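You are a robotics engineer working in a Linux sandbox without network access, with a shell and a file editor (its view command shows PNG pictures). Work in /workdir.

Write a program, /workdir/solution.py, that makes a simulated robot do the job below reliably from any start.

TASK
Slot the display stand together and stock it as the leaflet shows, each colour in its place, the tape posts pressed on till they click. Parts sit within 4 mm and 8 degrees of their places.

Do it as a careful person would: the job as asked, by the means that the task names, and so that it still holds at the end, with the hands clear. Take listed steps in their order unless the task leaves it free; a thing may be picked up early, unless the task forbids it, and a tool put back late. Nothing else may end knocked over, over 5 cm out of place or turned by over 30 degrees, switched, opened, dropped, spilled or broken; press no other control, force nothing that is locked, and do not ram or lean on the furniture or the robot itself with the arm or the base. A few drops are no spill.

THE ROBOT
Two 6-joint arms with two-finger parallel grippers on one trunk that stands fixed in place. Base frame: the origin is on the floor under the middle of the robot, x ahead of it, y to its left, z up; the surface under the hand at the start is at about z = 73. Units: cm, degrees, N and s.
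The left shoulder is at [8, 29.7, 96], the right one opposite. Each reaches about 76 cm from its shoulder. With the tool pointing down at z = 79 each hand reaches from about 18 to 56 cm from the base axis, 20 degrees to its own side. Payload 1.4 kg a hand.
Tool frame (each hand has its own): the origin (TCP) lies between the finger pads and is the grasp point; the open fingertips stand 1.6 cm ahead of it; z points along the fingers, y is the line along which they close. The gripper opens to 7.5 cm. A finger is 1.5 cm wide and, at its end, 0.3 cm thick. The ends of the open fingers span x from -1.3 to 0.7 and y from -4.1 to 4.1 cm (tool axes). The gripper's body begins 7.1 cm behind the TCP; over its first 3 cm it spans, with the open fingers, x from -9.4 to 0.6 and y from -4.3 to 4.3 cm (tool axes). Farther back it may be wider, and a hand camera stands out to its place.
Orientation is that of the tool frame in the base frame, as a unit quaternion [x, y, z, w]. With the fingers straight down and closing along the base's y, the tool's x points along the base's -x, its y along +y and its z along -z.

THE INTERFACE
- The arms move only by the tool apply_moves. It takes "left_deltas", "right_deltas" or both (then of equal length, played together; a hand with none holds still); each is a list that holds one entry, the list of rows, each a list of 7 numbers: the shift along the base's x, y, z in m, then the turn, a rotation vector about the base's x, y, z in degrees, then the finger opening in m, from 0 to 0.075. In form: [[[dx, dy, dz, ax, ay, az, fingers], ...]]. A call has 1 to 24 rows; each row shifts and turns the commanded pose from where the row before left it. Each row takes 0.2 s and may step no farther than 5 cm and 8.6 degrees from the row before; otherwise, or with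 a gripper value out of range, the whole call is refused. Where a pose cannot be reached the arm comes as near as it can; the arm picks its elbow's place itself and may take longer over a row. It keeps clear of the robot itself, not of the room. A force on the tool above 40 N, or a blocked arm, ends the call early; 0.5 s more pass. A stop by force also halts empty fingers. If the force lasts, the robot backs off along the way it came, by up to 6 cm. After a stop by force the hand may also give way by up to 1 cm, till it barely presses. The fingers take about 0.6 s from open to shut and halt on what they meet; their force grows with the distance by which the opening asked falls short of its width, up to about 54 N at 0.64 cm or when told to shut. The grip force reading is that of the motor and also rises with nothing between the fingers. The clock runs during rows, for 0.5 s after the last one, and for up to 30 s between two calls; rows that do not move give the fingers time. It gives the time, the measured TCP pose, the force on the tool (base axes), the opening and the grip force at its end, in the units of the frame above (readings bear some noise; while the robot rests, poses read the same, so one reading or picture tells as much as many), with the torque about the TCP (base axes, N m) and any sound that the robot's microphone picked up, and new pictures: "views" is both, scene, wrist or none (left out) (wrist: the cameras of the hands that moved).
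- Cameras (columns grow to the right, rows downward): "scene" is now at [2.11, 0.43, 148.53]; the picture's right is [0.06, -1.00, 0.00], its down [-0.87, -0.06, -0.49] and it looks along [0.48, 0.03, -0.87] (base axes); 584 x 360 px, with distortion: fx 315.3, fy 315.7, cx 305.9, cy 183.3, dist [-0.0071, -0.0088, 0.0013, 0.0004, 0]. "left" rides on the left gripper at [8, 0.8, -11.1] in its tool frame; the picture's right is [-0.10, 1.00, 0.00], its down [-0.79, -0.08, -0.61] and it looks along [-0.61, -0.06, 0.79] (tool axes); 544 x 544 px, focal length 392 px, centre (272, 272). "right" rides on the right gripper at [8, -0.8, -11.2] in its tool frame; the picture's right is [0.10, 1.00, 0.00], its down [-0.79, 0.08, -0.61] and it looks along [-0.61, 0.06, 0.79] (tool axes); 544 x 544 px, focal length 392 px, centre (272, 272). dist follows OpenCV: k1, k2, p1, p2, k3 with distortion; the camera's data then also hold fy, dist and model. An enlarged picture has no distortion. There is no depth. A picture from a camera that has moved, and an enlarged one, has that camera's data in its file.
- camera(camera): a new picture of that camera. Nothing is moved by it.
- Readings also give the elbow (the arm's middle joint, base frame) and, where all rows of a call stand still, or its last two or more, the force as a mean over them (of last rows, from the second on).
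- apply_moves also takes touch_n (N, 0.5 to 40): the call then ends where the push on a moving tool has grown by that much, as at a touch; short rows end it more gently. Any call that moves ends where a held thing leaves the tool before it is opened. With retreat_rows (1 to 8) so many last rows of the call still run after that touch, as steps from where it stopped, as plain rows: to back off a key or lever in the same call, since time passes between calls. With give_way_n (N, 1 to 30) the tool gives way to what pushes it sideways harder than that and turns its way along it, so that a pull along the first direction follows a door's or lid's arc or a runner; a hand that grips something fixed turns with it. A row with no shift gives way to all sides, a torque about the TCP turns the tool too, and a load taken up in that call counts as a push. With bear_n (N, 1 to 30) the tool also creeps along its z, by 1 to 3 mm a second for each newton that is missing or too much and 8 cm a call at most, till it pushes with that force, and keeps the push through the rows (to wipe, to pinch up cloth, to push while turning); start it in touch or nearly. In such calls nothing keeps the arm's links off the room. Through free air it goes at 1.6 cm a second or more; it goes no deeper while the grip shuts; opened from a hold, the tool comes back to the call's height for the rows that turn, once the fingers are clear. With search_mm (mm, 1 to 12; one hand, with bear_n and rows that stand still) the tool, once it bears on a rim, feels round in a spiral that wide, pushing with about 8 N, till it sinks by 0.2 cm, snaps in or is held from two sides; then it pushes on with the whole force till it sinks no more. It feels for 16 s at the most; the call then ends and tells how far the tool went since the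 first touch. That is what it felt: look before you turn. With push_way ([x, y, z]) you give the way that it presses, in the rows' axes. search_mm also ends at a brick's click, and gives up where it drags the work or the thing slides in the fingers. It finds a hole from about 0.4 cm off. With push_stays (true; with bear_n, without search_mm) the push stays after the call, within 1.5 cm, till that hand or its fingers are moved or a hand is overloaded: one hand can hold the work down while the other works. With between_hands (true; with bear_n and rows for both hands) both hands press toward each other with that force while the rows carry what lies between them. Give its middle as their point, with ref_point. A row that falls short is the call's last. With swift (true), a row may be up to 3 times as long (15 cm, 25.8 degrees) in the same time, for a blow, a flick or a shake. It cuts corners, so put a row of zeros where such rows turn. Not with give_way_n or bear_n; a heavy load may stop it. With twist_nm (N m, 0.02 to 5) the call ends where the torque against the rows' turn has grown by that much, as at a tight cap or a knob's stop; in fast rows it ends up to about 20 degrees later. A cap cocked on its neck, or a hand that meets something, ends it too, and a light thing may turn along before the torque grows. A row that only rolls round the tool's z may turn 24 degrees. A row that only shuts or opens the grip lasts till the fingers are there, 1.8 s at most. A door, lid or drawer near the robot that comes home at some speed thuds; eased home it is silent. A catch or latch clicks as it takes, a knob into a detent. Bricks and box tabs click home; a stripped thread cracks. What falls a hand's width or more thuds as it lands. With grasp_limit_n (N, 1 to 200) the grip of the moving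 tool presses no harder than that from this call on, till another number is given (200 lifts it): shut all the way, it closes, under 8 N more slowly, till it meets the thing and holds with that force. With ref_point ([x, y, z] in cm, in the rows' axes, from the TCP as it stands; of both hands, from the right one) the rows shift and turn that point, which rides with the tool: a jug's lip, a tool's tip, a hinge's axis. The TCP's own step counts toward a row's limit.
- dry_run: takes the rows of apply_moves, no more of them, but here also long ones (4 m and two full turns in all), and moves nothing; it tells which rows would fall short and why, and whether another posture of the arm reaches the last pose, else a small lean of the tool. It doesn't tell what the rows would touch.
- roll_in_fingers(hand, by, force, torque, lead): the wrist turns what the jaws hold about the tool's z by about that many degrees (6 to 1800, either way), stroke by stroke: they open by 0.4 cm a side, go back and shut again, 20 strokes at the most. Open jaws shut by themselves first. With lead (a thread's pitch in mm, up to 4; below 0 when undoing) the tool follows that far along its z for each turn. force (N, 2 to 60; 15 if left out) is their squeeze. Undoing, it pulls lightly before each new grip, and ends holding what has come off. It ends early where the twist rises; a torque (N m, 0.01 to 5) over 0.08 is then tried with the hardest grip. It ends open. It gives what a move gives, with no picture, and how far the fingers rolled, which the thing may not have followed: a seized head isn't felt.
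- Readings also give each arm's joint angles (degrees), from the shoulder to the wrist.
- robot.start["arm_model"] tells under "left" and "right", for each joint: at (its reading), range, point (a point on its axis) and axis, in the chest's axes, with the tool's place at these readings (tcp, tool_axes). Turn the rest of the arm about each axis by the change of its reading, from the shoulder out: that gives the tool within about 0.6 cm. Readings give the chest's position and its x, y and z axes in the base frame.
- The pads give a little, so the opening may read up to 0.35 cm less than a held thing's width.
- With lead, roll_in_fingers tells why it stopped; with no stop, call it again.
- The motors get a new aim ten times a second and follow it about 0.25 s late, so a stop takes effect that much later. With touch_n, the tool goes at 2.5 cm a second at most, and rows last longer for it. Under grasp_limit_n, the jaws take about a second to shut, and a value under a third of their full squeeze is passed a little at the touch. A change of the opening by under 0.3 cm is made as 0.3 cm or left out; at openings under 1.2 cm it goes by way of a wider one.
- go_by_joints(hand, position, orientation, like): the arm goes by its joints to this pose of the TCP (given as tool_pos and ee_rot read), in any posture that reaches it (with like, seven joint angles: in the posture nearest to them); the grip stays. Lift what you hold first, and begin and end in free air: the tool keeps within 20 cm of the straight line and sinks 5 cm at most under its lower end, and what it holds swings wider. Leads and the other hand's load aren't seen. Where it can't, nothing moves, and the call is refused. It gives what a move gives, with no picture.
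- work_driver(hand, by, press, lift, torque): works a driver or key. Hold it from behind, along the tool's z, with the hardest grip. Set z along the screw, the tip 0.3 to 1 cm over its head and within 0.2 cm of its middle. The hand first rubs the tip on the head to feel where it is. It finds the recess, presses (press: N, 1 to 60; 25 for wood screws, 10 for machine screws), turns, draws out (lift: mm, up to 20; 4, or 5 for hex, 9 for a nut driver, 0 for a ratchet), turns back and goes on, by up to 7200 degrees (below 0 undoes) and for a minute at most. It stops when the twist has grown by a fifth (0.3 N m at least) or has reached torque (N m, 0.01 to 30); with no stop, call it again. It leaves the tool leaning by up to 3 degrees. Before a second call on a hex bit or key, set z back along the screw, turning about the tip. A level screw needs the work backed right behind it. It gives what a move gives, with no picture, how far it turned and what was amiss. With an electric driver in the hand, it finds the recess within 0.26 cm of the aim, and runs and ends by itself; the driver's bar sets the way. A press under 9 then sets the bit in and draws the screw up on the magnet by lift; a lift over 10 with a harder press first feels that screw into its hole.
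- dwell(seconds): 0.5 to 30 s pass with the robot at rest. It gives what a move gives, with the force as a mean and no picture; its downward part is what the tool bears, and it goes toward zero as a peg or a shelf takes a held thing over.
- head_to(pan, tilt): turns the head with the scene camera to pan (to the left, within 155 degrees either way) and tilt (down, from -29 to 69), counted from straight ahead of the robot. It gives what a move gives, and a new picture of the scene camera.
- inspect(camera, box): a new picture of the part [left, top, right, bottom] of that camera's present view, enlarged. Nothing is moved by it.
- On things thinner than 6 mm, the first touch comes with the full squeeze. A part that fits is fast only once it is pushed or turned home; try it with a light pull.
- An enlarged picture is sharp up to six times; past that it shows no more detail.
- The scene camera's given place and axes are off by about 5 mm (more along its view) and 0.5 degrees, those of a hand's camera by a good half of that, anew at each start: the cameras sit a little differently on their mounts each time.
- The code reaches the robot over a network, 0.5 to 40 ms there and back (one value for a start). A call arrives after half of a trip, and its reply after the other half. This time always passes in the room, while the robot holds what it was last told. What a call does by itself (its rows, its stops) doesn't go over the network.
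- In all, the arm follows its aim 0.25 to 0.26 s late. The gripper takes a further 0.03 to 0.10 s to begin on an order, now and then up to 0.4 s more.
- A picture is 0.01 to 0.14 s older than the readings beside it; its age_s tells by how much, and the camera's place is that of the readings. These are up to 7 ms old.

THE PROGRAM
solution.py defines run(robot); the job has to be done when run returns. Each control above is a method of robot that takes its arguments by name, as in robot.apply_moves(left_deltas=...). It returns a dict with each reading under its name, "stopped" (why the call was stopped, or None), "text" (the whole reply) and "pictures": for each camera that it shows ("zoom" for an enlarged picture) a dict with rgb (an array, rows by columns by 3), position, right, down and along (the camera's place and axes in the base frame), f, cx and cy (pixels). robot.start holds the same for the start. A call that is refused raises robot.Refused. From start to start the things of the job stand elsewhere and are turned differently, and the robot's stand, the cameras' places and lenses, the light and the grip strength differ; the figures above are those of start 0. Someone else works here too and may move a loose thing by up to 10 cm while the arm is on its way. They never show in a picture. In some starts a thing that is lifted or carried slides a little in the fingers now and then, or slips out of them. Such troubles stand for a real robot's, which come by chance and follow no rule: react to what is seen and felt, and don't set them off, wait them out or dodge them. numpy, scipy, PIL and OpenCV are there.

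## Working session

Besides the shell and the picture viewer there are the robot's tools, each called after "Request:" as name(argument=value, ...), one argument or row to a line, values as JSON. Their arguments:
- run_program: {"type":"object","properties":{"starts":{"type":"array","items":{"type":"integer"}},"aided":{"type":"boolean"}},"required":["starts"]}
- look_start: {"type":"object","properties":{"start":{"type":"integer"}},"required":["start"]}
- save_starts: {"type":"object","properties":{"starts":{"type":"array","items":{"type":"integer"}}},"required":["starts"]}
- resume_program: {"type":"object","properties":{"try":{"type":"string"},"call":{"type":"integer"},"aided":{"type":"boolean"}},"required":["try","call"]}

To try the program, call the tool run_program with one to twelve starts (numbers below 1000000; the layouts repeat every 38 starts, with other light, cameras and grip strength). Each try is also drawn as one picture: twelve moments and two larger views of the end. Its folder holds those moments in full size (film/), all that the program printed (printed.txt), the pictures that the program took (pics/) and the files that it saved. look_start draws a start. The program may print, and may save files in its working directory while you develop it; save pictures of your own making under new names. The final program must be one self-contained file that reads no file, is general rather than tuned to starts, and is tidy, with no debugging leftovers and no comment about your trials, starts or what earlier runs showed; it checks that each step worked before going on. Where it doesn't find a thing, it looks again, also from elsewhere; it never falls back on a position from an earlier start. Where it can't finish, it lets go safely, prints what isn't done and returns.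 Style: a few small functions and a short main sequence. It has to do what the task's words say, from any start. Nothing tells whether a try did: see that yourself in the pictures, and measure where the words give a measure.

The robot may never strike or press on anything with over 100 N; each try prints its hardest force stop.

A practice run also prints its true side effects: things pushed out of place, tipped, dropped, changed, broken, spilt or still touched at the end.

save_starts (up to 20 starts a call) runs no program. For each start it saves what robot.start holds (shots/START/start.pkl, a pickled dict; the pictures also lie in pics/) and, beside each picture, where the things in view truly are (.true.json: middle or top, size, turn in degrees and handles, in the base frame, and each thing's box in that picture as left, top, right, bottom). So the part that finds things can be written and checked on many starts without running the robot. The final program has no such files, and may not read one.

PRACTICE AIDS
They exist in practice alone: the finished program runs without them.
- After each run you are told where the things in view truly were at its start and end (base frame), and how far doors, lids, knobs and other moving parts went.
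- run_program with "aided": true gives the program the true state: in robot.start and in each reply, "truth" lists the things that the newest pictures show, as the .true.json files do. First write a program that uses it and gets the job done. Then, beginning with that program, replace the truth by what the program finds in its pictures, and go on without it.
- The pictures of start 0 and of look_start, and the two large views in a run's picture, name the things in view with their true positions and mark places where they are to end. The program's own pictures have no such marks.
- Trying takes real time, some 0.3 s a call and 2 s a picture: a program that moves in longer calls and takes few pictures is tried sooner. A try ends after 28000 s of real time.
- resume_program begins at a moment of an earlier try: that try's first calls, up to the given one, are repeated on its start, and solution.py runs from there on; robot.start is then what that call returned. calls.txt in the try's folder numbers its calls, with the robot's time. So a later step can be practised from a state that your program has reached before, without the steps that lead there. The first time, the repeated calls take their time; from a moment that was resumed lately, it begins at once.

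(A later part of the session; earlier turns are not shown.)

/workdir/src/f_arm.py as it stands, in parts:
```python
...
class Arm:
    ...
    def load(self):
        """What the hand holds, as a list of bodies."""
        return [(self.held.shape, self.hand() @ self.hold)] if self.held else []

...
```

View /workdir/ends_061.png

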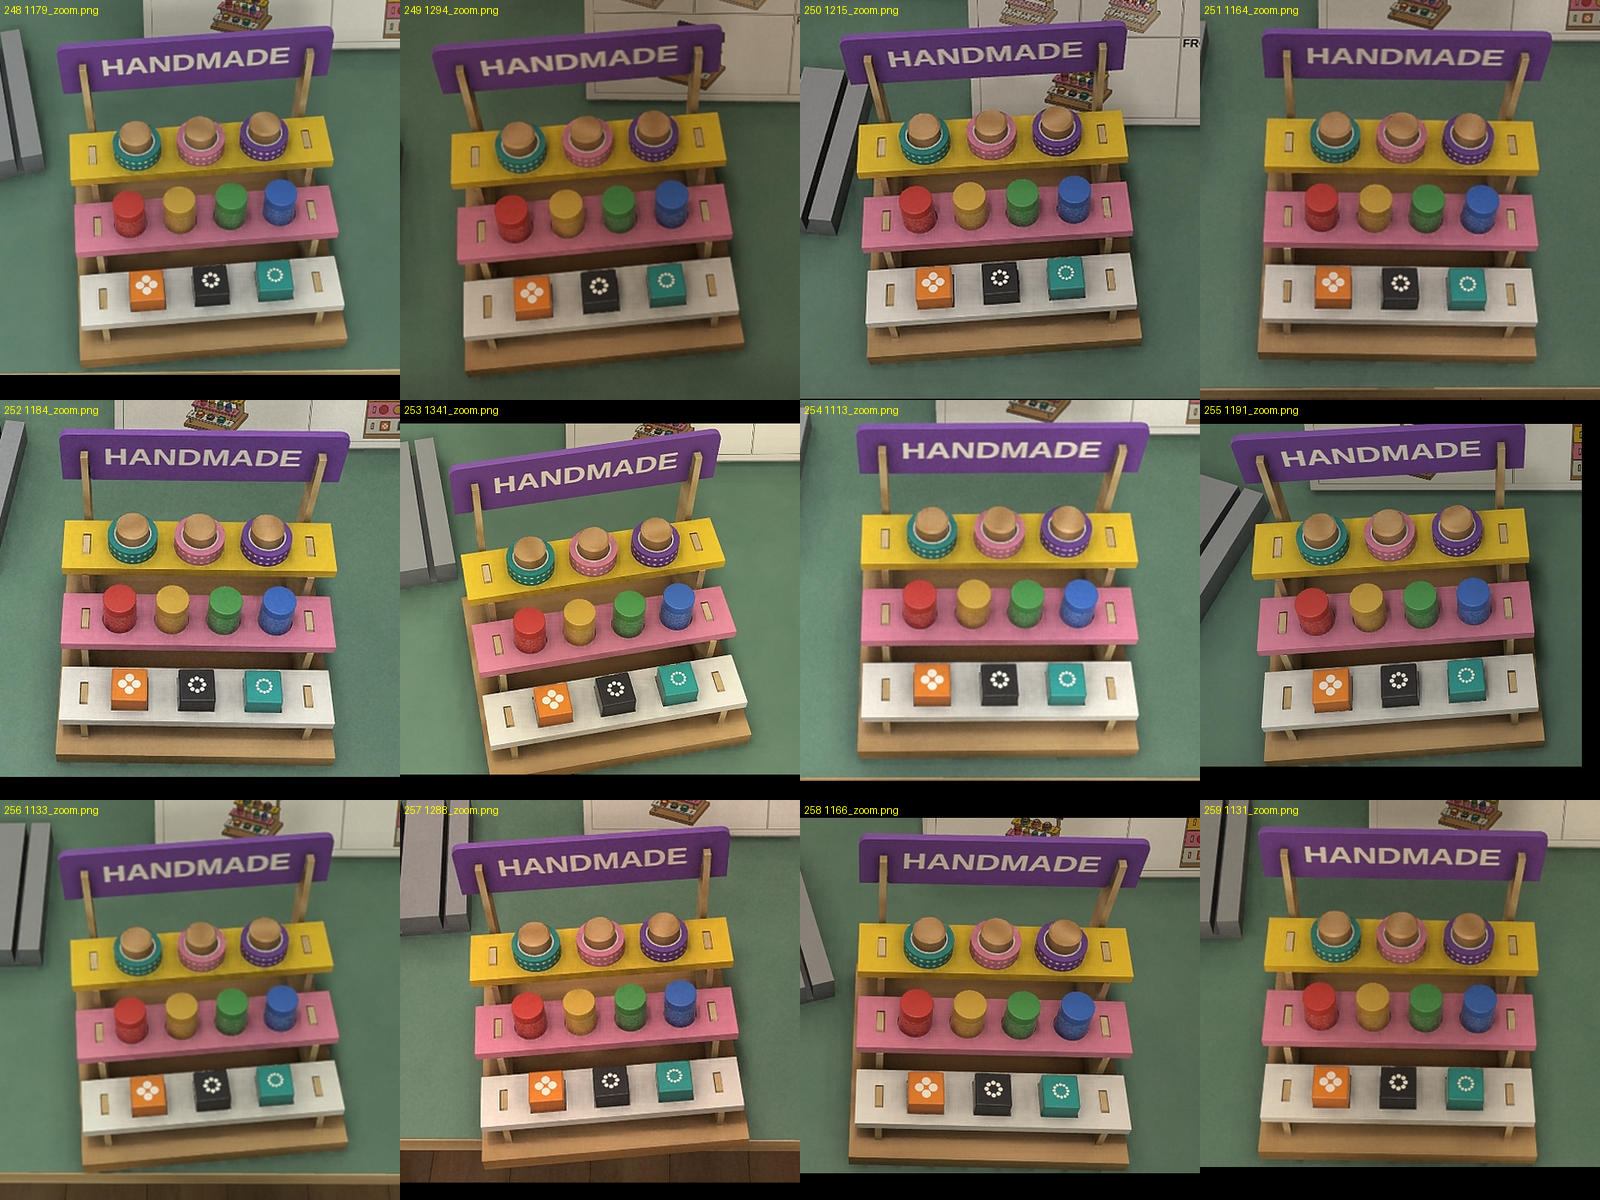

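```bash
cd /workdir && cat > meas.py <<'E'
import numpy as np
D={248:"46.4,-2.0,73.9,-86;46.2,7.5,83.5,-86;47.7,-11.4,83.5,-86;54.8,-1.3,92.5,-86;40.4,-2.4,78.0,94;45.7,-2.0,81.5,94;50.9,-1.7,85.5,94;50.5,3.9,86.2,0;40.0,3.2,79.1,4;50.9,-1.7,86.2,0;40.4,-2.4,79.1,4;51.4,-7.3,86.2,0;40.8,-8.0,79.1,3;45.2,4.6,83.3,0;45.6,0.2,83.3,0;45.9,-4.3,83.3,0",
249:"40.7,3.9,73.9,-84;40.3,13.4,83.5,-84;42.2,-5.5,83.5,-84;49.1,4.8,92.5,-84;34.7,3.3,78.0,96;40.0,3.9,81.5,96;45.3,4.4,85.5,96;44.7,9.9,86.2,0;34.2,8.9,79.1,-174;45.2,4.3,86.2,0;34.7,3.4,79.1,6;45.8,-1.2,86.2,0;35.3,-2.2,79.1,-83;39.3,10.5,83.3,0;39.9,6.0,83.3,0;40.2,1.7,83.3,0",
250:"43.2,5.0,73.9,-86;43.1,14.5,83.5,-86;44.5,-4.4,83.5,-86;51.6,5.7,92.5,-86;37.3,4.6,78.0,95;42.5,4.9,81.5,94;47.8,5.4,85.5,-85;47.3,11.1,86.2,0;36.8,10.2,79.1,-85;47.8,5.4,86.2,0;37.3,4.6,79.1,96;48.3,-0.2,86.2,0;37.8,-1.0,79.1,-175;42.0,11.6,83.3,0;42.4,7.1,83.3,0;42.7,2.7,83.3,0",
251:"42.4,-6.6,73.9,-91;43.2,2.9,83.5,-91;42.8,-16.1,83.5,-91;50.9,-6.8,92.5,-91;36.4,-6.6,78.0,89;41.8,-6.6,81.5,89;47.0,-6.7,85.5,89;47.1,-1.2,86.2,0;36.6,-1.0,79.1,-1;47.1,-6.8,86.2,0;36.4,-6.6,79.1,0;46.9,-12.4,86.2,0;36.4,-12.2,79.1,180;41.9,0.0,83.3,0;41.8,-4.5,83.3,0;41.8,-8.8,83.3,0",
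252:"42.9,-6.4,73.9,-91;43.7,3.1,83.5,-91;43.2,-15.9,83.5,-92;51.4,-6.6,92.5,-91;36.9,-6.2,78.0,89;42.2,-6.4,81.5,89;47.5,-6.5,85.5,89;47.7,-1.0,86.2,0;37.0,-0.6,79.1,-2;47.5,-6.6,86.2,0;36.9,-6.2,79.1,180;47.3,-12.2,86.2,0;36.7,-11.8,79.1,88;42.4,0.2,83.3,0;42.3,-4.2,83.3,0;42.2,-8.6,83.3,0",
253:"46.2,-4.3,73.9,-80;45.1,5.2,83.5,-80;48.5,-13.5,83.5,-80;54.6,-2.8,92.5,-80;40.3,-5.3,78.0,100;45.5,-4.4,81.5,100;50.7,-3.5,85.5,100;49.8,2.0,86.2,0;39.3,0.1,79.1,-80;50.7,-3.5,86.2,0;40.3,-5.3,79.1,102;51.7,-9.0,86.2,0;41.3,-10.9,79.1,-170;44.3,2.1,83.3,0;45.1,-2.2,83.3,0;46.0,-6.6,83.3,0",
254:"41.8,-6.4,73.9,-89;42.4,3.1,83.5,-89;42.5,-15.9,83.5,-89;50.4,-6.3,92.5,-90;35.8,-6.4,78.0,90;41.1,-6.4,81.5,90;46.5,-6.4,85.5,90;46.4,-0.8,86.2,0;35.8,-0.8,79.1,0;46.4,-6.4,86.2,0;35.8,-6.4,79.1,-89;46.6,-12.0,86.2,0;35.9,-12.0,79.1,180;41.1,0.2,83.3,0;41.2,-4.2,83.3,0;41.2,-8.6,83.3,0",
255:"40.6,8.5,73.9,-86;40.5,18.0,83.5,-86;41.9,-0.9,83.5,-86;49.1,9.2,92.5,-86;34.6,8.1,78.0,94;39.9,8.4,81.5,94;45.2,8.8,85.5,-86;44.7,14.4,86.2,0;34.3,13.7,79.1,-85;45.1,8.9,86.2,0;34.7,8.1,79.1,5;45.6,3.2,86.2,0;35.1,2.5,79.1,-85;39.4,15.0,83.3,0;39.8,10.6,83.3,0;40.0,6.2,83.3,0",
256:"46.2,-1.7,73.9,-84;45.8,7.8,83.5,-84;47.6,-11.1,83.5,-84;54.6,-0.9,92.5,-84;40.1,-2.3,78.0,96;45.4,-1.8,81.5,96;50.7,-1.3,85.5,96;50.2,4.2,86.2,0;39.6,3.3,79.1,5;50.6,-1.4,86.2,0;40.1,-2.3,79.1,97;51.2,-6.9,86.2,0;40.7,-7.8,79.1,95;44.7,4.8,83.3,0;45.2,0.4,83.3,0;45.7,-4.0,83.3,0",
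257:"48.1,4.7,73.9,-84;47.7,14.2,83.5,-84;49.6,-4.7,83.5,-84;56.5,5.5,92.5,-84;42.1,4.1,78.0,96;47.4,4.6,81.5,96;52.7,5.1,85.5,96;52.1,10.6,86.2,0;41.6,9.7,79.1,5;52.7,5.1,86.2,0;42.1,4.1,79.1,-173;53.2,-0.5,86.2,0;42.6,-1.4,79.1,5;46.7,11.1,83.3,0;47.1,6.8,83.3,0;47.6,2.4,83.3,0",
258:"41.3,-10.9,73.9,-92;42.1,-1.4,83.5,-92;41.6,-20.4,83.5,-92;49.8,-11.1,92.5,-92;35.3,-10.8,78.0,88;40.6,-10.9,81.5,88;45.9,-11.0,85.5,88;46.0,-5.5,86.2,0;35.5,-5.2,79.1,-1;45.9,-11.1,86.2,0;35.3,-10.7,79.1,87;45.7,-16.6,86.2,0;35.2,-16.3,79.1,178;40.8,-4.3,83.3,0;40.7,-8.7,83.3,0;40.6,-13.1,83.3,0",
259:"42.3,-0.6,73.9,-91;43.0,8.9,83.5,-91;42.9,-10.1,83.5,-91;50.8,-0.6,92.5,-91;36.4,-0.5,78.0,89;41.7,-0.5,81.5,89;47.0,-0.6,85.5,89;47.0,4.9,86.2,0;36.4,5.2,79.1,-1;46.9,-0.6,86.2,0;36.4,-0.5,79.1,89;46.9,-6.3,86.2,0;36.3,-6.1,79.1,88;41.8,6.1,83.3,0;41.8,1.7,83.3,0;41.7,-2.7,83.3,0"}
N=np.array([(0,0),(.57,9.5),(.57,-9.5),(8.5,0),(-5.97,0),(-.67,0),(4.63,0),(4.63,5.6),(-5.97,5.6),(4.63,0),(-5.97,0),(4.63,-5.6),(-5.97,-5.6),(-.67,6.6),(-.67,2.2),(-.67,-2.2)])
for s,t in D.items():
    A=np.array([[float(v) for v in r.split(',')] for r in t.split(';')])
    a=np.radians(A[0,3]+90);R=np.array([[np.cos(a),-np.sin(a)],[np.sin(a),np.cos(a)]])
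    e=np.linalg.norm((A[:,:2]-A[0,:2])@R-N,axis=1)
    ang=abs((A[[1,2,3,4,5,6,8,10,12],3]-A[0,3]+45)%90-45)
    print(s,'max mm %.1f'%(10*e.max()),'part',e.argmax(),'max deg',ang.max())
E
python3 meas.py
python3 - <<'E'
import itertools
for s in range(248,260):
    L=[l.split() for l in open(f'/workdir/runs/061_start{s}/calls.txt')]
    i=0;b=[]
    for k,g in itertools.groupby(L,key=lambda l:l[3]):
        g=list(g)
        if k=='inspect' and len(g)>=2: b.append((int(g[0][0]),len(g),g[0][1]))
    print(s,[x for x in b if x[1]>=b[0][1]])
E
```

```text
248 max mm 1.3 part 3 max deg 1.0
249 max mm 1.4 part 10 max deg 1.0
250 max mm 2.3 part 7 max deg 2.0
251 max mm 1.4 part 9 max deg 1.0
252 max mm 1.8 part 11 max deg 1.0
253 max mm 1.1 part 2 max deg 2.0
254 max mm 2.0 part 1 max deg 1.0
255 max mm 1.4 part 9 max deg 1.0
256 max mm 2.8 part 9 max deg 1.0
257 max mm 1.8 part 12 max deg 1.0
258 max mm 1.3 part 7 max deg 1.0
259 max mm 2.0 part 2 max deg 1.0
248 [(4, 9, '5.0')]
249 [(4, 6, '4.2')]
250 [(4, 4, '4.8'), (30, 4, '54.0'), (57, 4, '103.7'), (79, 4, '148.0'), (100, 4, '184.9'), (123, 4, '229.6'), (148, 4, '277.9'), (174, 4, '328.8'), (197, 4, '370.3'), (246, 4, '448.2'), (301, 4, '534.3'), (359, 4, '625.3'), (411, 4, '707.8'), (464, 4, '790.1'), (517, 4, '880.0'), (562, 4, '959.8'), (608, 8, '1034.0'), (667, 4, '1120.8'), (716, 4, '1199.5'), (767, 4, '1280.7'), (814, 4, '1359.6'), (862, 4, '1436.6')]
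251 [(4, 4, '4.9'), (29, 4, '52.0'), (52, 4, '98.6'), (76, 4, '142.8'), (98, 4, '180.6'), (124, 4, '228.9'), (153, 4, '276.6'), (178, 4, '322.3'), (232, 4, '412.0')]
252 [(4, 9, '4.9')]
253 [(4, 9, '4.9'), (463, 13, '787.8'), (541, 13, '898.5')]
254 [(4, 6, '5.1')]
255 [(4, 9, '4.8'), (929, 16, '1540.9')]
256 [(4, 4, '4.2'), (30, 4, '52.1'), (53, 4, '95.5'), (76, 4, '137.6'), (98, 4, '173.9'), (121, 4, '212.5'), (144, 4, '254.8'), (166, 4, '296.1'), (186, 4, '330.0'), (211, 4, '375.3'), (261, 4, '457.8')]
257 [(4, 6, '3.6')]
258 [(4, 9, '5.0')]
259 [(4, 9, '4.9')]
```

```bash
cd /workdir && python3 - <<'E'
import glob,re,os,json
import numpy as np
from PIL import Image,ImageDraw
st={248:(61.5,-.5),249:(46.5,4.5),250:(46.5,4.5),251:(56.5,-5.5),252:(56.5,-5.5),253:(61.5,-5.5),254:(56.5,-5.5),255:(46.5,9.5),256:(61.5,-.5),257:(66.5,4.5),258:(51.5,-10.5),259:(56.5,-.5)}
ims=[]
for s,(x,y) in st.items():
    fs=sorted(glob.glob(f'runs/061_start{s}/pics/*_zoom.png'),key=lambda f:int(os.path.basename(f).split('_')[0]))
    best=None
    for f in fs[:9]:
        j=json.load(open(f[:-3]+'json'))
        if j['position'][2]<130: continue
        d=np.array([x+15,y-22,77])-j['position']
        u=j['cx']+j['f']*d@j['right']/(d@j['along']);v=j['cy']+j['f']*d@j['down']/(d@j['along'])
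        im=Image.open(f)
        m=min(u,im.width-u,v,im.height-v)
        if best is None or m>=best[0]: best=(m,f,u,v,j['f'])
    m,f,u,v,F=best;r=F*0.13
    im=Image.open(f).convert('RGB').crop((u-r,v-r*.75,u+r,v+r*.75)).resize((400,300),Image.LANCZOS)
    ImageDraw.Draw(im).text((4,4),f'{s} {os.path.basename(f)}',fill='red');ims.append(im)
M=Image.new('RGB',(1600,900))
for k,i in enumerate(ims): M.paste(i,(k%4*400,k//4*300))
M.save('leaf_061.png')
E
```

```text
(no output)
```

View /workdir/leaf_061.png

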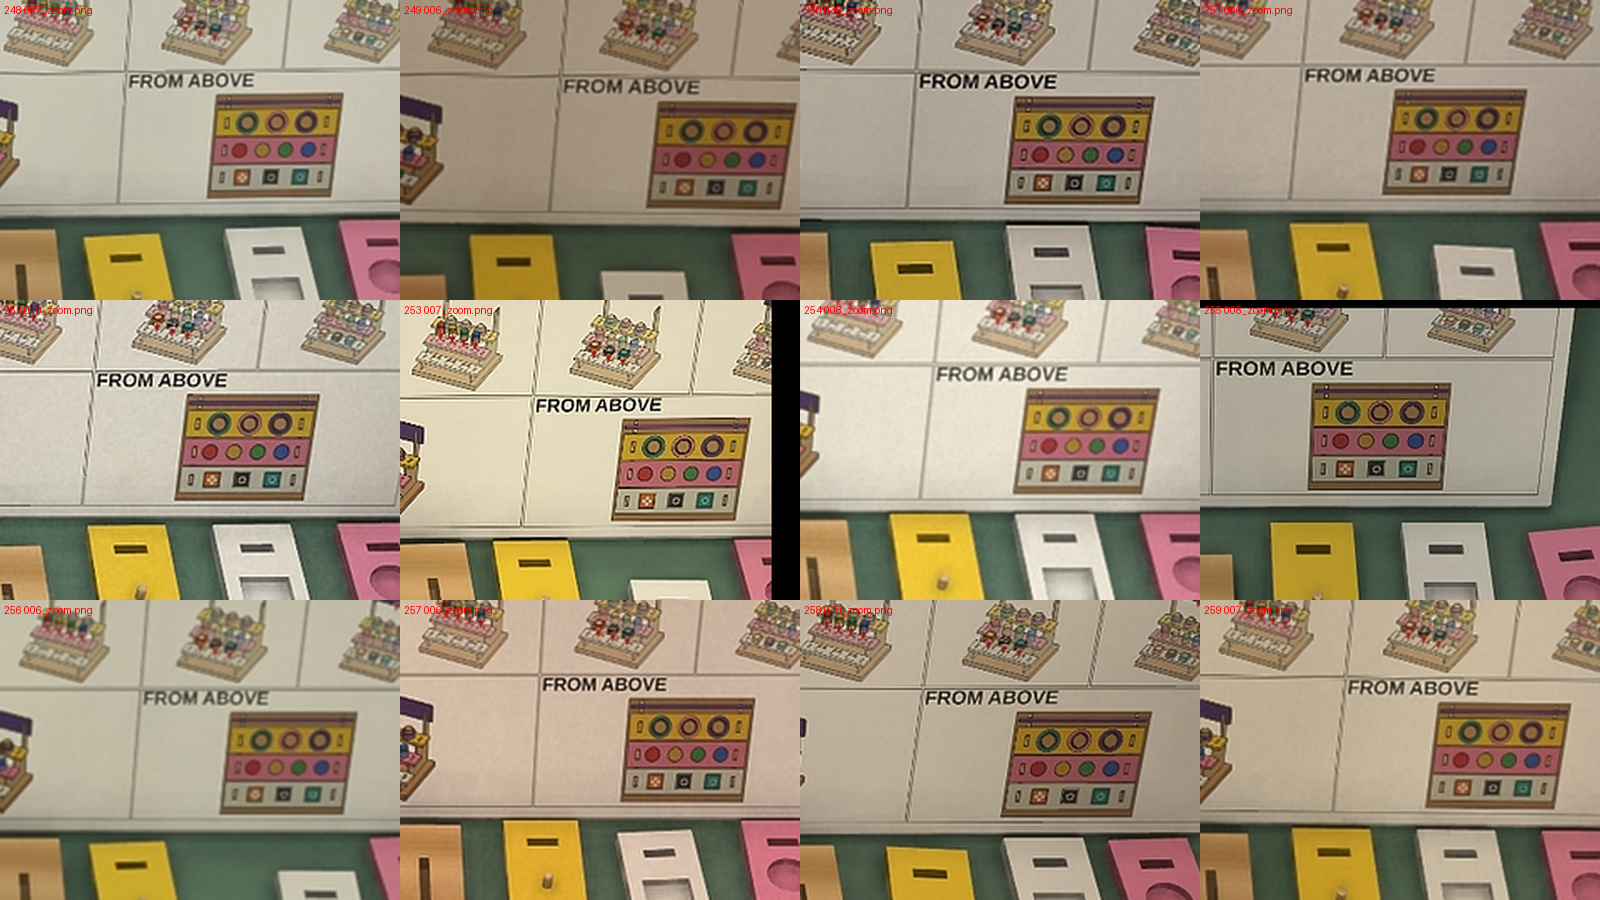

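```bash
cd /workdir && cat > around.py <<'E'
import sys,glob,os,json
from PIL import Image,ImageDraw
def pics(s):
    fs=sorted(glob.glob(f'runs/{s}/pics/*.png'),key=lambda f:(int(os.path.basename(f).split('_')[0]),f));return fs
def callmap(s):
    L=[l.split() for l in open(f'runs/{s}/calls.txt')]
    c=[(int(l[0]),l[1],l[3]) for l in L if l[3] in('camera','inspect','head_to')]
    fs=[f for f in pics(s) if not os.path.basename(f).startswith('000_')]
    return c,fs,L
if __name__=='__main__':
    s,call,before,after=sys.argv[1],int(sys.argv[2]),int(sys.argv[3]),int(sys.argv[4])
    c,fs,L=callmap(s);print(len(c),len(fs))
    print(' '.join(f"{l[0]}:{l[1]}:{l[3][:3]}" for l in L[call-before:call+2]))
    sel=[(a,f) for a,f in zip(c,fs) if call-before<=a[0]<=call+after]
    cols=5;M=Image.new('RGB',(cols*320,((len(sel)+cols-1)//cols)*260))
    for k,(a,f) in enumerate(sel):
        im=Image.open(f).convert('RGB');im.thumbnail((320,260));ImageDraw.Draw(im).text((3,3),f'{a[0]} {os.path.basename(f)}',fill='yellow');M.paste(im,(k%cols*320,k//cols*260))
    M.save('around.png')
E
python3 around.py 061_start253 463 60 3
```

```text
424 424
404:696.0:app 405:696.1:cam 406:696.1:cam 407:696.2:ins 408:698.7:app 409:700.8:app 410:703.0:app 411:705.1:app 412:707.3:app 413:709.5:app 414:711.6:app 415:713.8:app 416:715.3:app 417:715.3:cam 418:715.4:cam 419:715.5:ins 420:717.3:app 421:717.4:cam 422:717.4:cam 423:717.5:ins 424:719.4:app 425:719.4:cam 426:719.5:cam 427:719.5:ins 428:725.2:app 429:726.8:app 430:726.8:cam 431:726.8:cam 432:726.9:ins 433:728.8:app 434:728.8:cam 435:728.9:cam 436:728.9:ins 437:734.7:app 438:736.9:app 439:738.2:app 440:739.6:app 441:741.7:app 442:744.7:app 443:750.0:app 444:753.0:app 445:753.0:ins 446:753.1:ins 447:753.1:ins 448:753.1:ins 449:755.7:go_ 450:759.4:app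 451:762.4:app 452:762.4:cam 453:763.9:app 454:765.1:app 455:766.6:app 456:767.8:app 457:769.1:app 458:772.5:app 459:780.6:app 460:781.9:app 461:782.6:go_ 462:787.8:app 463:787.8:ins 464:787.9:ins 465:787.9:ins
```

View /workdir/around.png

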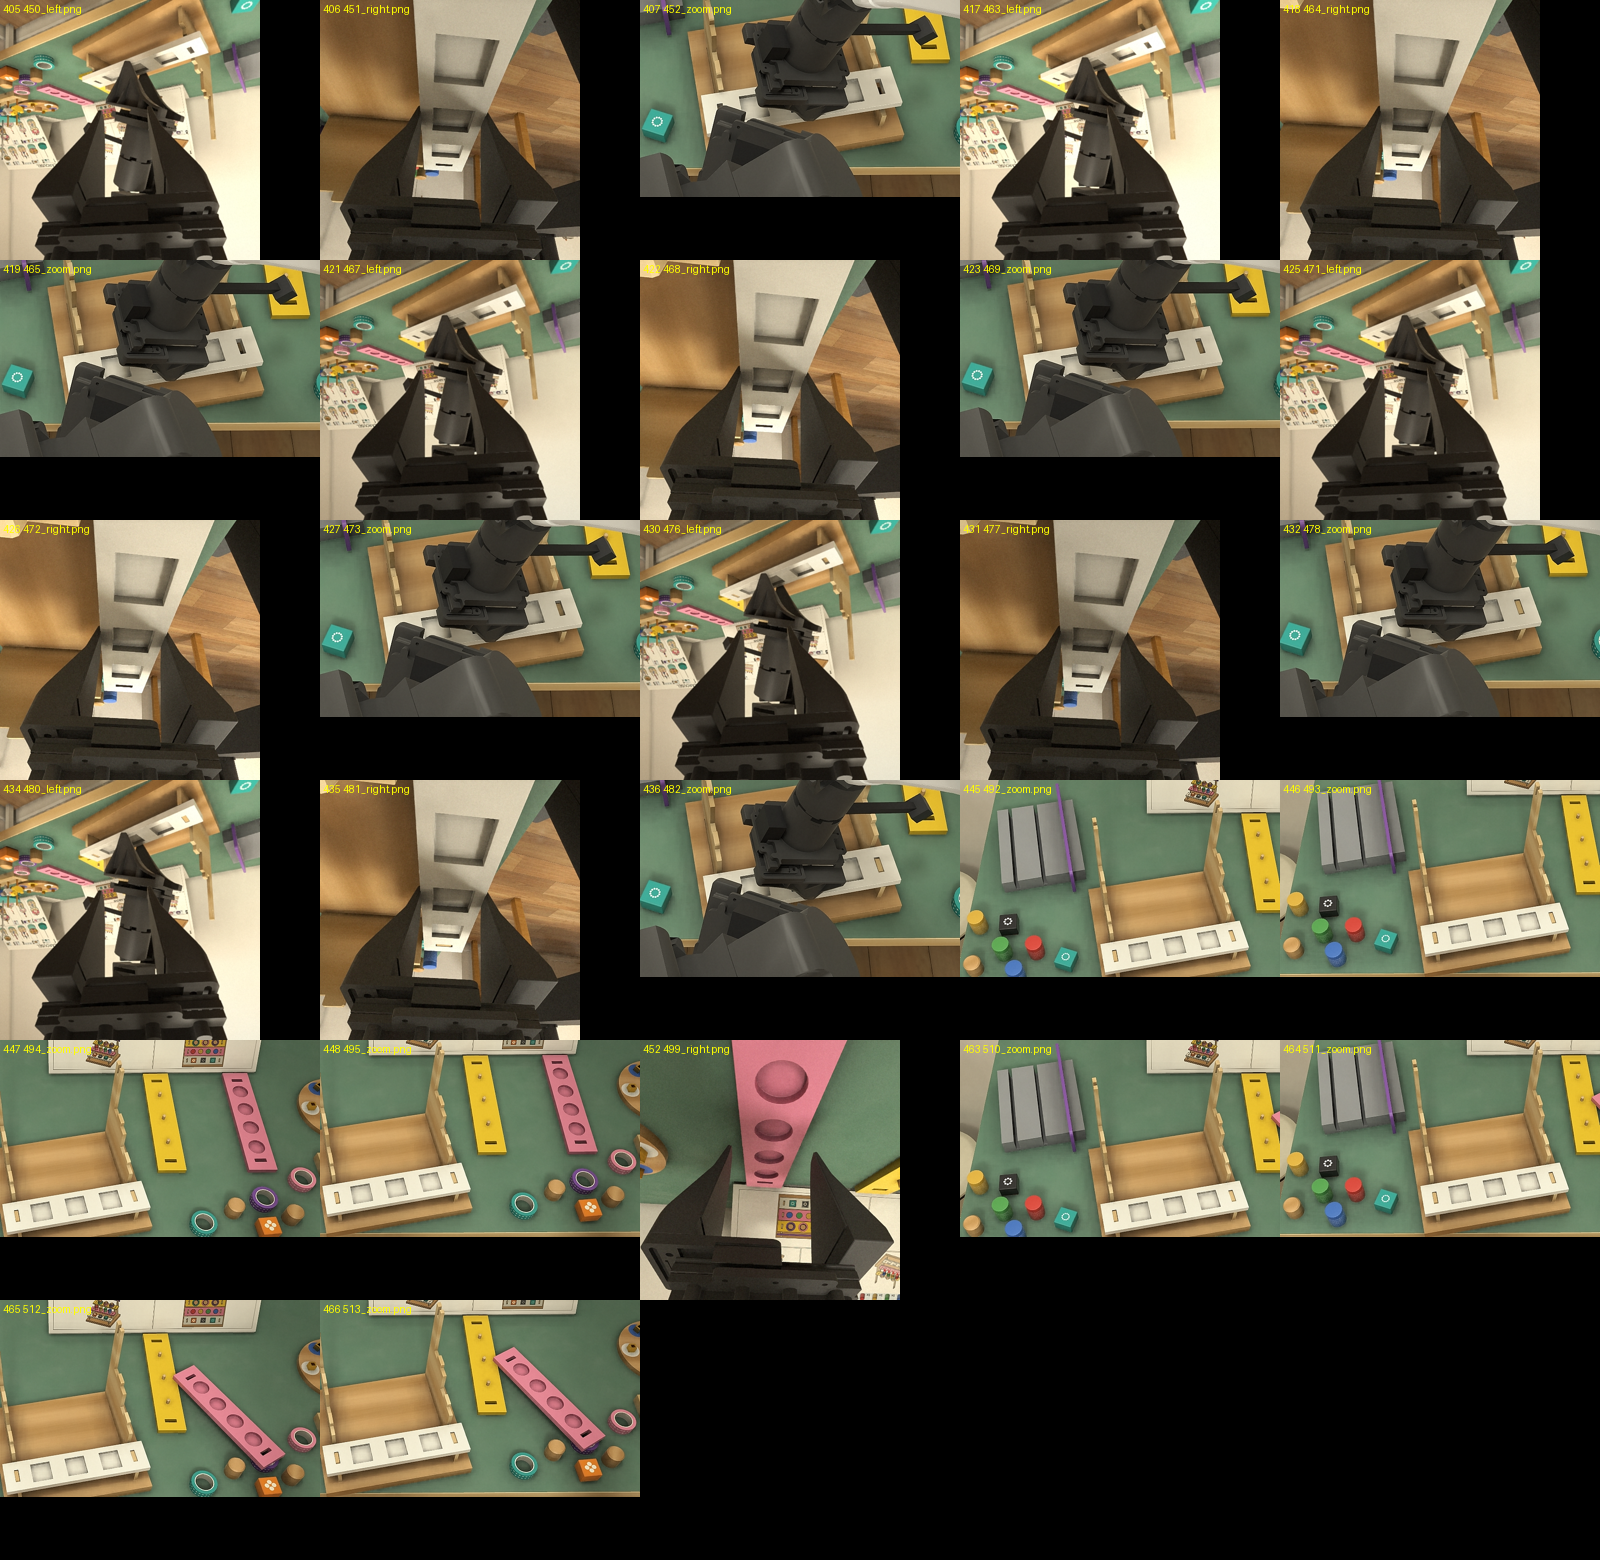

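```bash
cd /workdir && python3 around.py 061_start253 541 68 3 && python3 -c "
from PIL import Image
im=Image.open('around.png');im.thumbnail((1300,1300));im.save('a1.png')"; python3 around.py 061_start250 608 14 3 && cp around.png a2.png;  python3 around.py 061_start255 929 16 6 && cp around.png a3.png
```

```text
424 424
474:790.1:ins 475:790.1:ins 476:792.6:go_ 477:798.1:app 478:799.5:app 479:802.0:app 480:802.0:cam 481:803.7:app 482:804.9:app 483:806.0:app 484:807.8:app 485:808.9:app 486:810.3:app 487:813.4:app 488:818.3:app 489:821.1:app 490:822.2:app 491:823.2:go_ 492:828.7:app 493:830.8:app 494:830.9:cam 495:830.9:cam 496:831.0:ins 497:833.3:app 498:835.4:app 499:837.6:app 500:837.6:cam 501:837.7:cam 502:837.8:ins 503:840.4:app 504:842.5:app 505:844.7:app 506:846.9:app 507:849.0:app 508:851.2:app 509:853.3:app 510:855.5:app 511:857.6:app 512:859.2:app 513:859.2:cam 514:859.3:cam 515:859.3:ins 516:861.4:app 517:861.4:cam 518:861.5:cam 519:861.5:ins 520:867.5:app 521:869.0:app 522:869.0:cam 523:869.1:cam 524:869.1:ins 525:871.2:app 526:871.3:cam 527:871.3:cam 528:871.4:ins 529:873.5:app 530:873.5:cam 531:873.6:cam 532:873.6:ins 533:879.6:app 534:881.6:app 535:882.9:app 536:884.7:app 537:886.9:app 538:889.7:app 539:895.1:app 540:898.4:app 541:898.5:ins 542:898.5:ins 543:898.6:ins
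358 358
595:1007.6:app 596:1009.1:app 597:1010.7:app 598:1012.2:app 599:1017.6:app 600:1018.3:app 601:1019.6:app 602:1021.4:app 603:1024.2:app 604:1024.9:go_ 605:1026.3:app 606:1031.9:app 607:1034.0:app 608:1034.0:ins 609:1034.0:ins 610:1034.0:ins
362 362
914:1516.9:app 915:1516.9:ins 916:1517.0:ins 917:1519.0:app 918:1519.0:ins 919:1519.0:ins 920:1520.9:app 921:1523.1:app 922:1525.6:app 923:1527.1:app 924:1528.8:app 925:1534.1:app 926:1535.4:app 927:1535.4:ins 928:1540.9:app 929:1540.9:ins 930:1540.9:ins 931:1540.9:ins
```

View /workdir/a1.png

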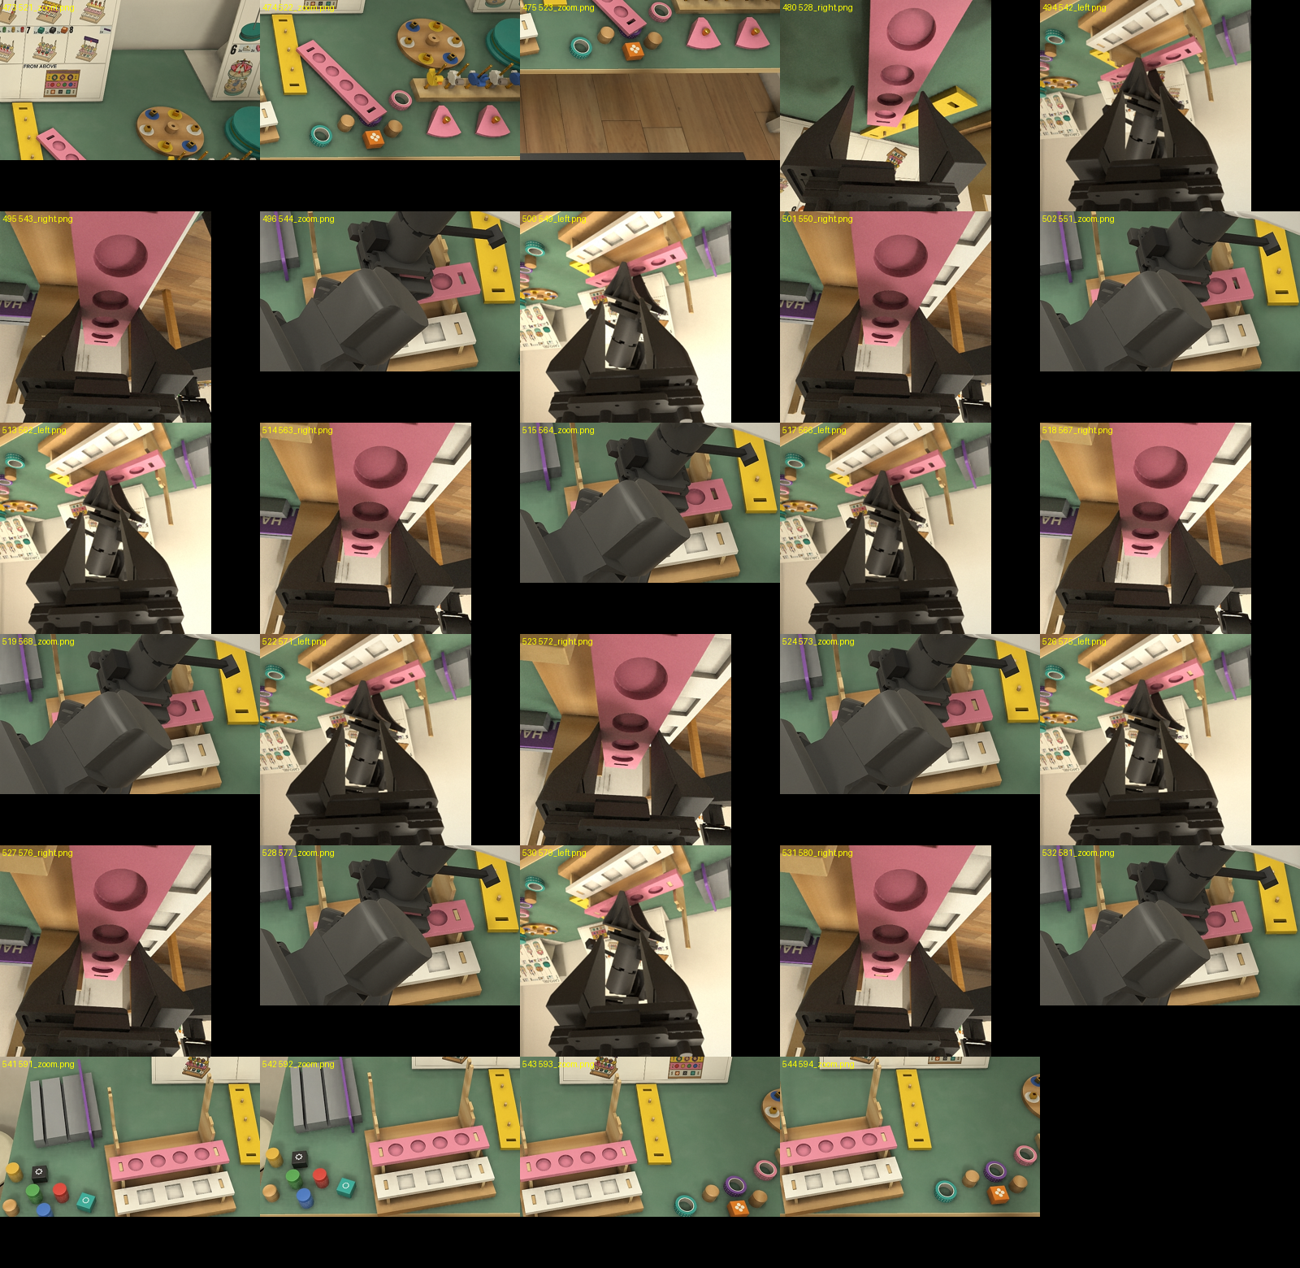

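View /workdir/a2.png

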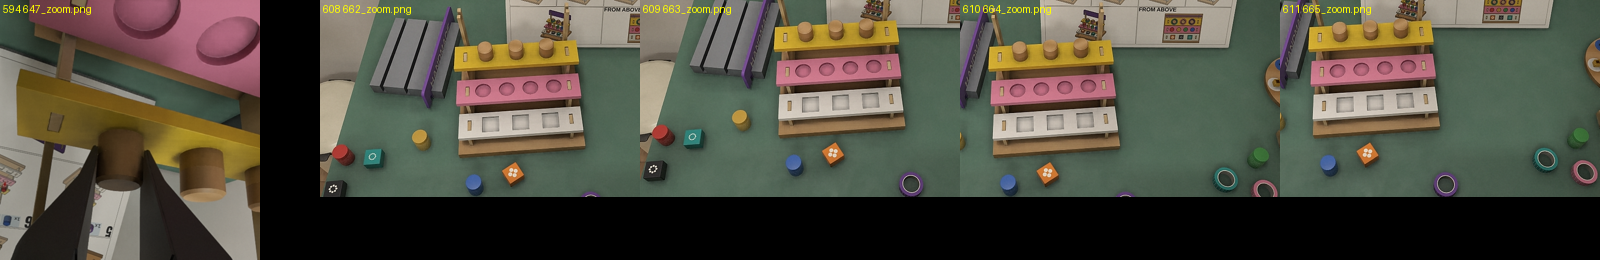

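View /workdir/a3.png

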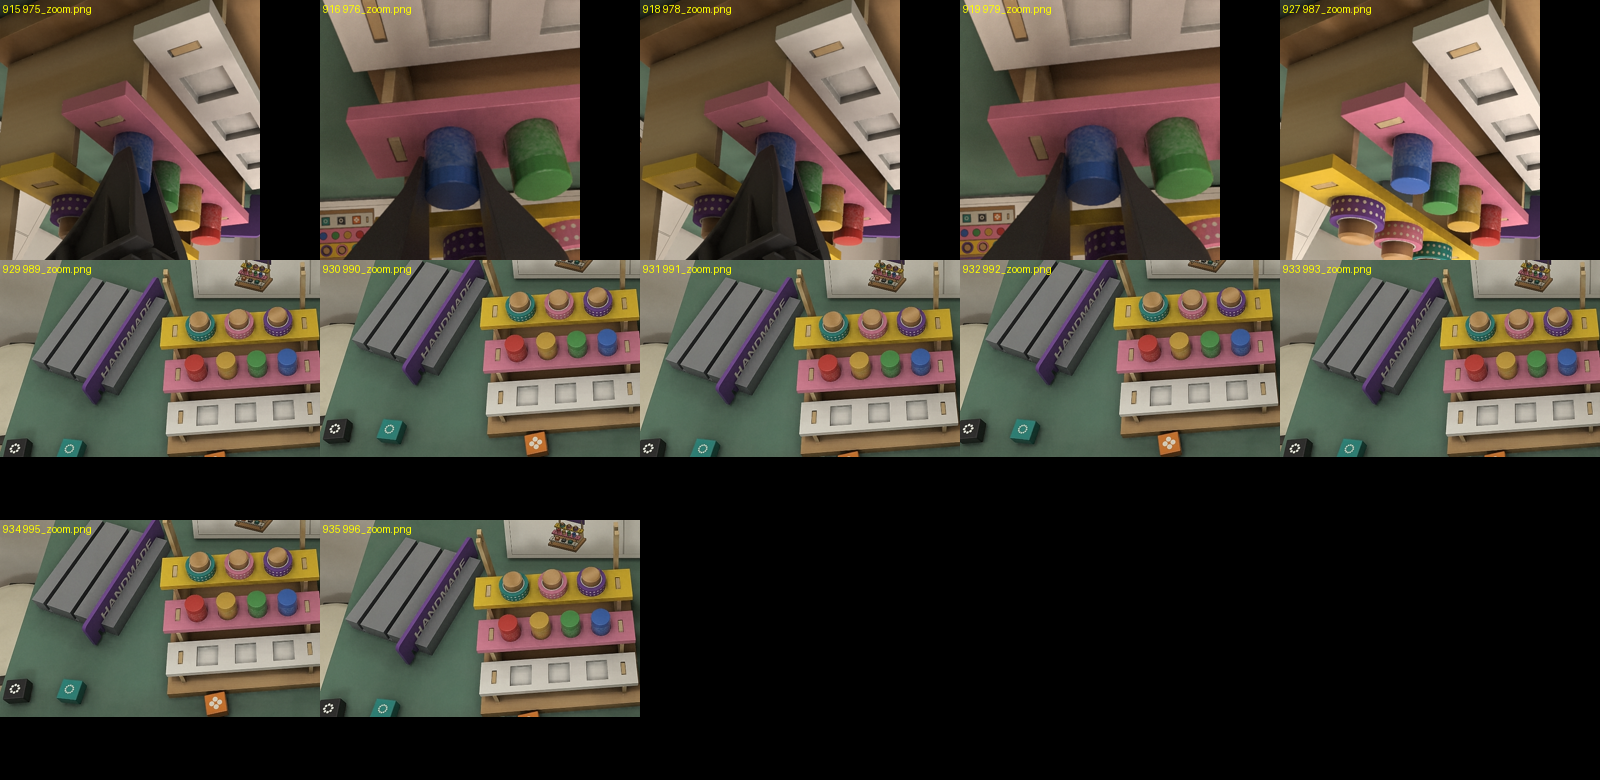

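```bash
cd /workdir && python3 - <<'E'
from around import *
rows=[]
for s,calls in (('061_start250',(562,563,564,565,608,609,610,611)),):
    c,fs,L=callmap(s);m={a[0]:f for a,f in zip(c,fs)};rows+=[(k,m[k]) for k in calls]
c,fs,L=callmap('061_start255')
sc=[(a[0],f) for a,f in zip(c,fs) if 'zoom' in f and json.load(open(f[:-3]+'json'))['position'][2]>130 and 860<a[0]<931]
print([k for k,_ in sc]);rows+=sc[:2]+sc[-2:]
M=Image.new('RGB',(1600,3*250))
for k,(a,f) in enumerate(rows):
    im=Image.open(f).convert('RGB');im.thumbnail((400,250));ImageDraw.Draw(im).text((3,3),f'{f[14:17]} call {a}',fill='yellow');M.paste(im,(k%4*400,k//4*250))
M.save('a2.png')
E
cmp solution.py runs/061_start259/solution.py && cmp solution.py bak/tidy_061.py && echo same; grep -nE "open\(|pickle|truth|imread|imwrite|np\.(load|save)|print\(" solution.py; cat runs/061_start2*/printed.txt | sort | uniq -c
```

```text
[883, 884, 885, 886, 929, 930]
same
554:def footprint(part, yaw, margin):
569:        inside = footprint(part, yaw, 0)
570:        around = footprint(part, yaw, 1.4) - footprint(part, yaw, 0.5)
1990:        print("Stopped:", trouble)
1993:    print("Not done: " + ", ".join(left) if left else "The stand is assembled and stocked.")
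     12 The stand is assembled and stocked.
```

View /workdir/a2.png

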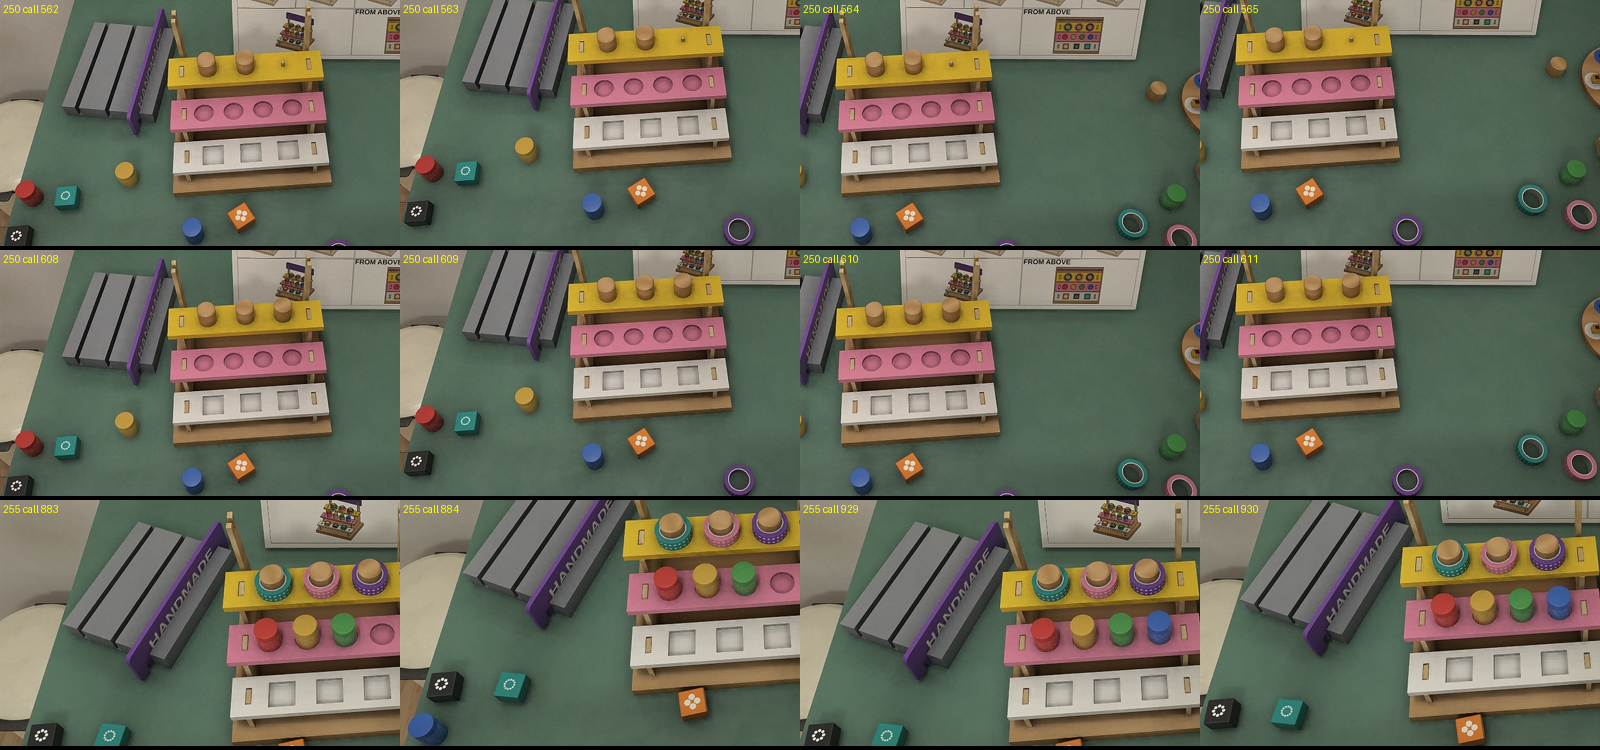

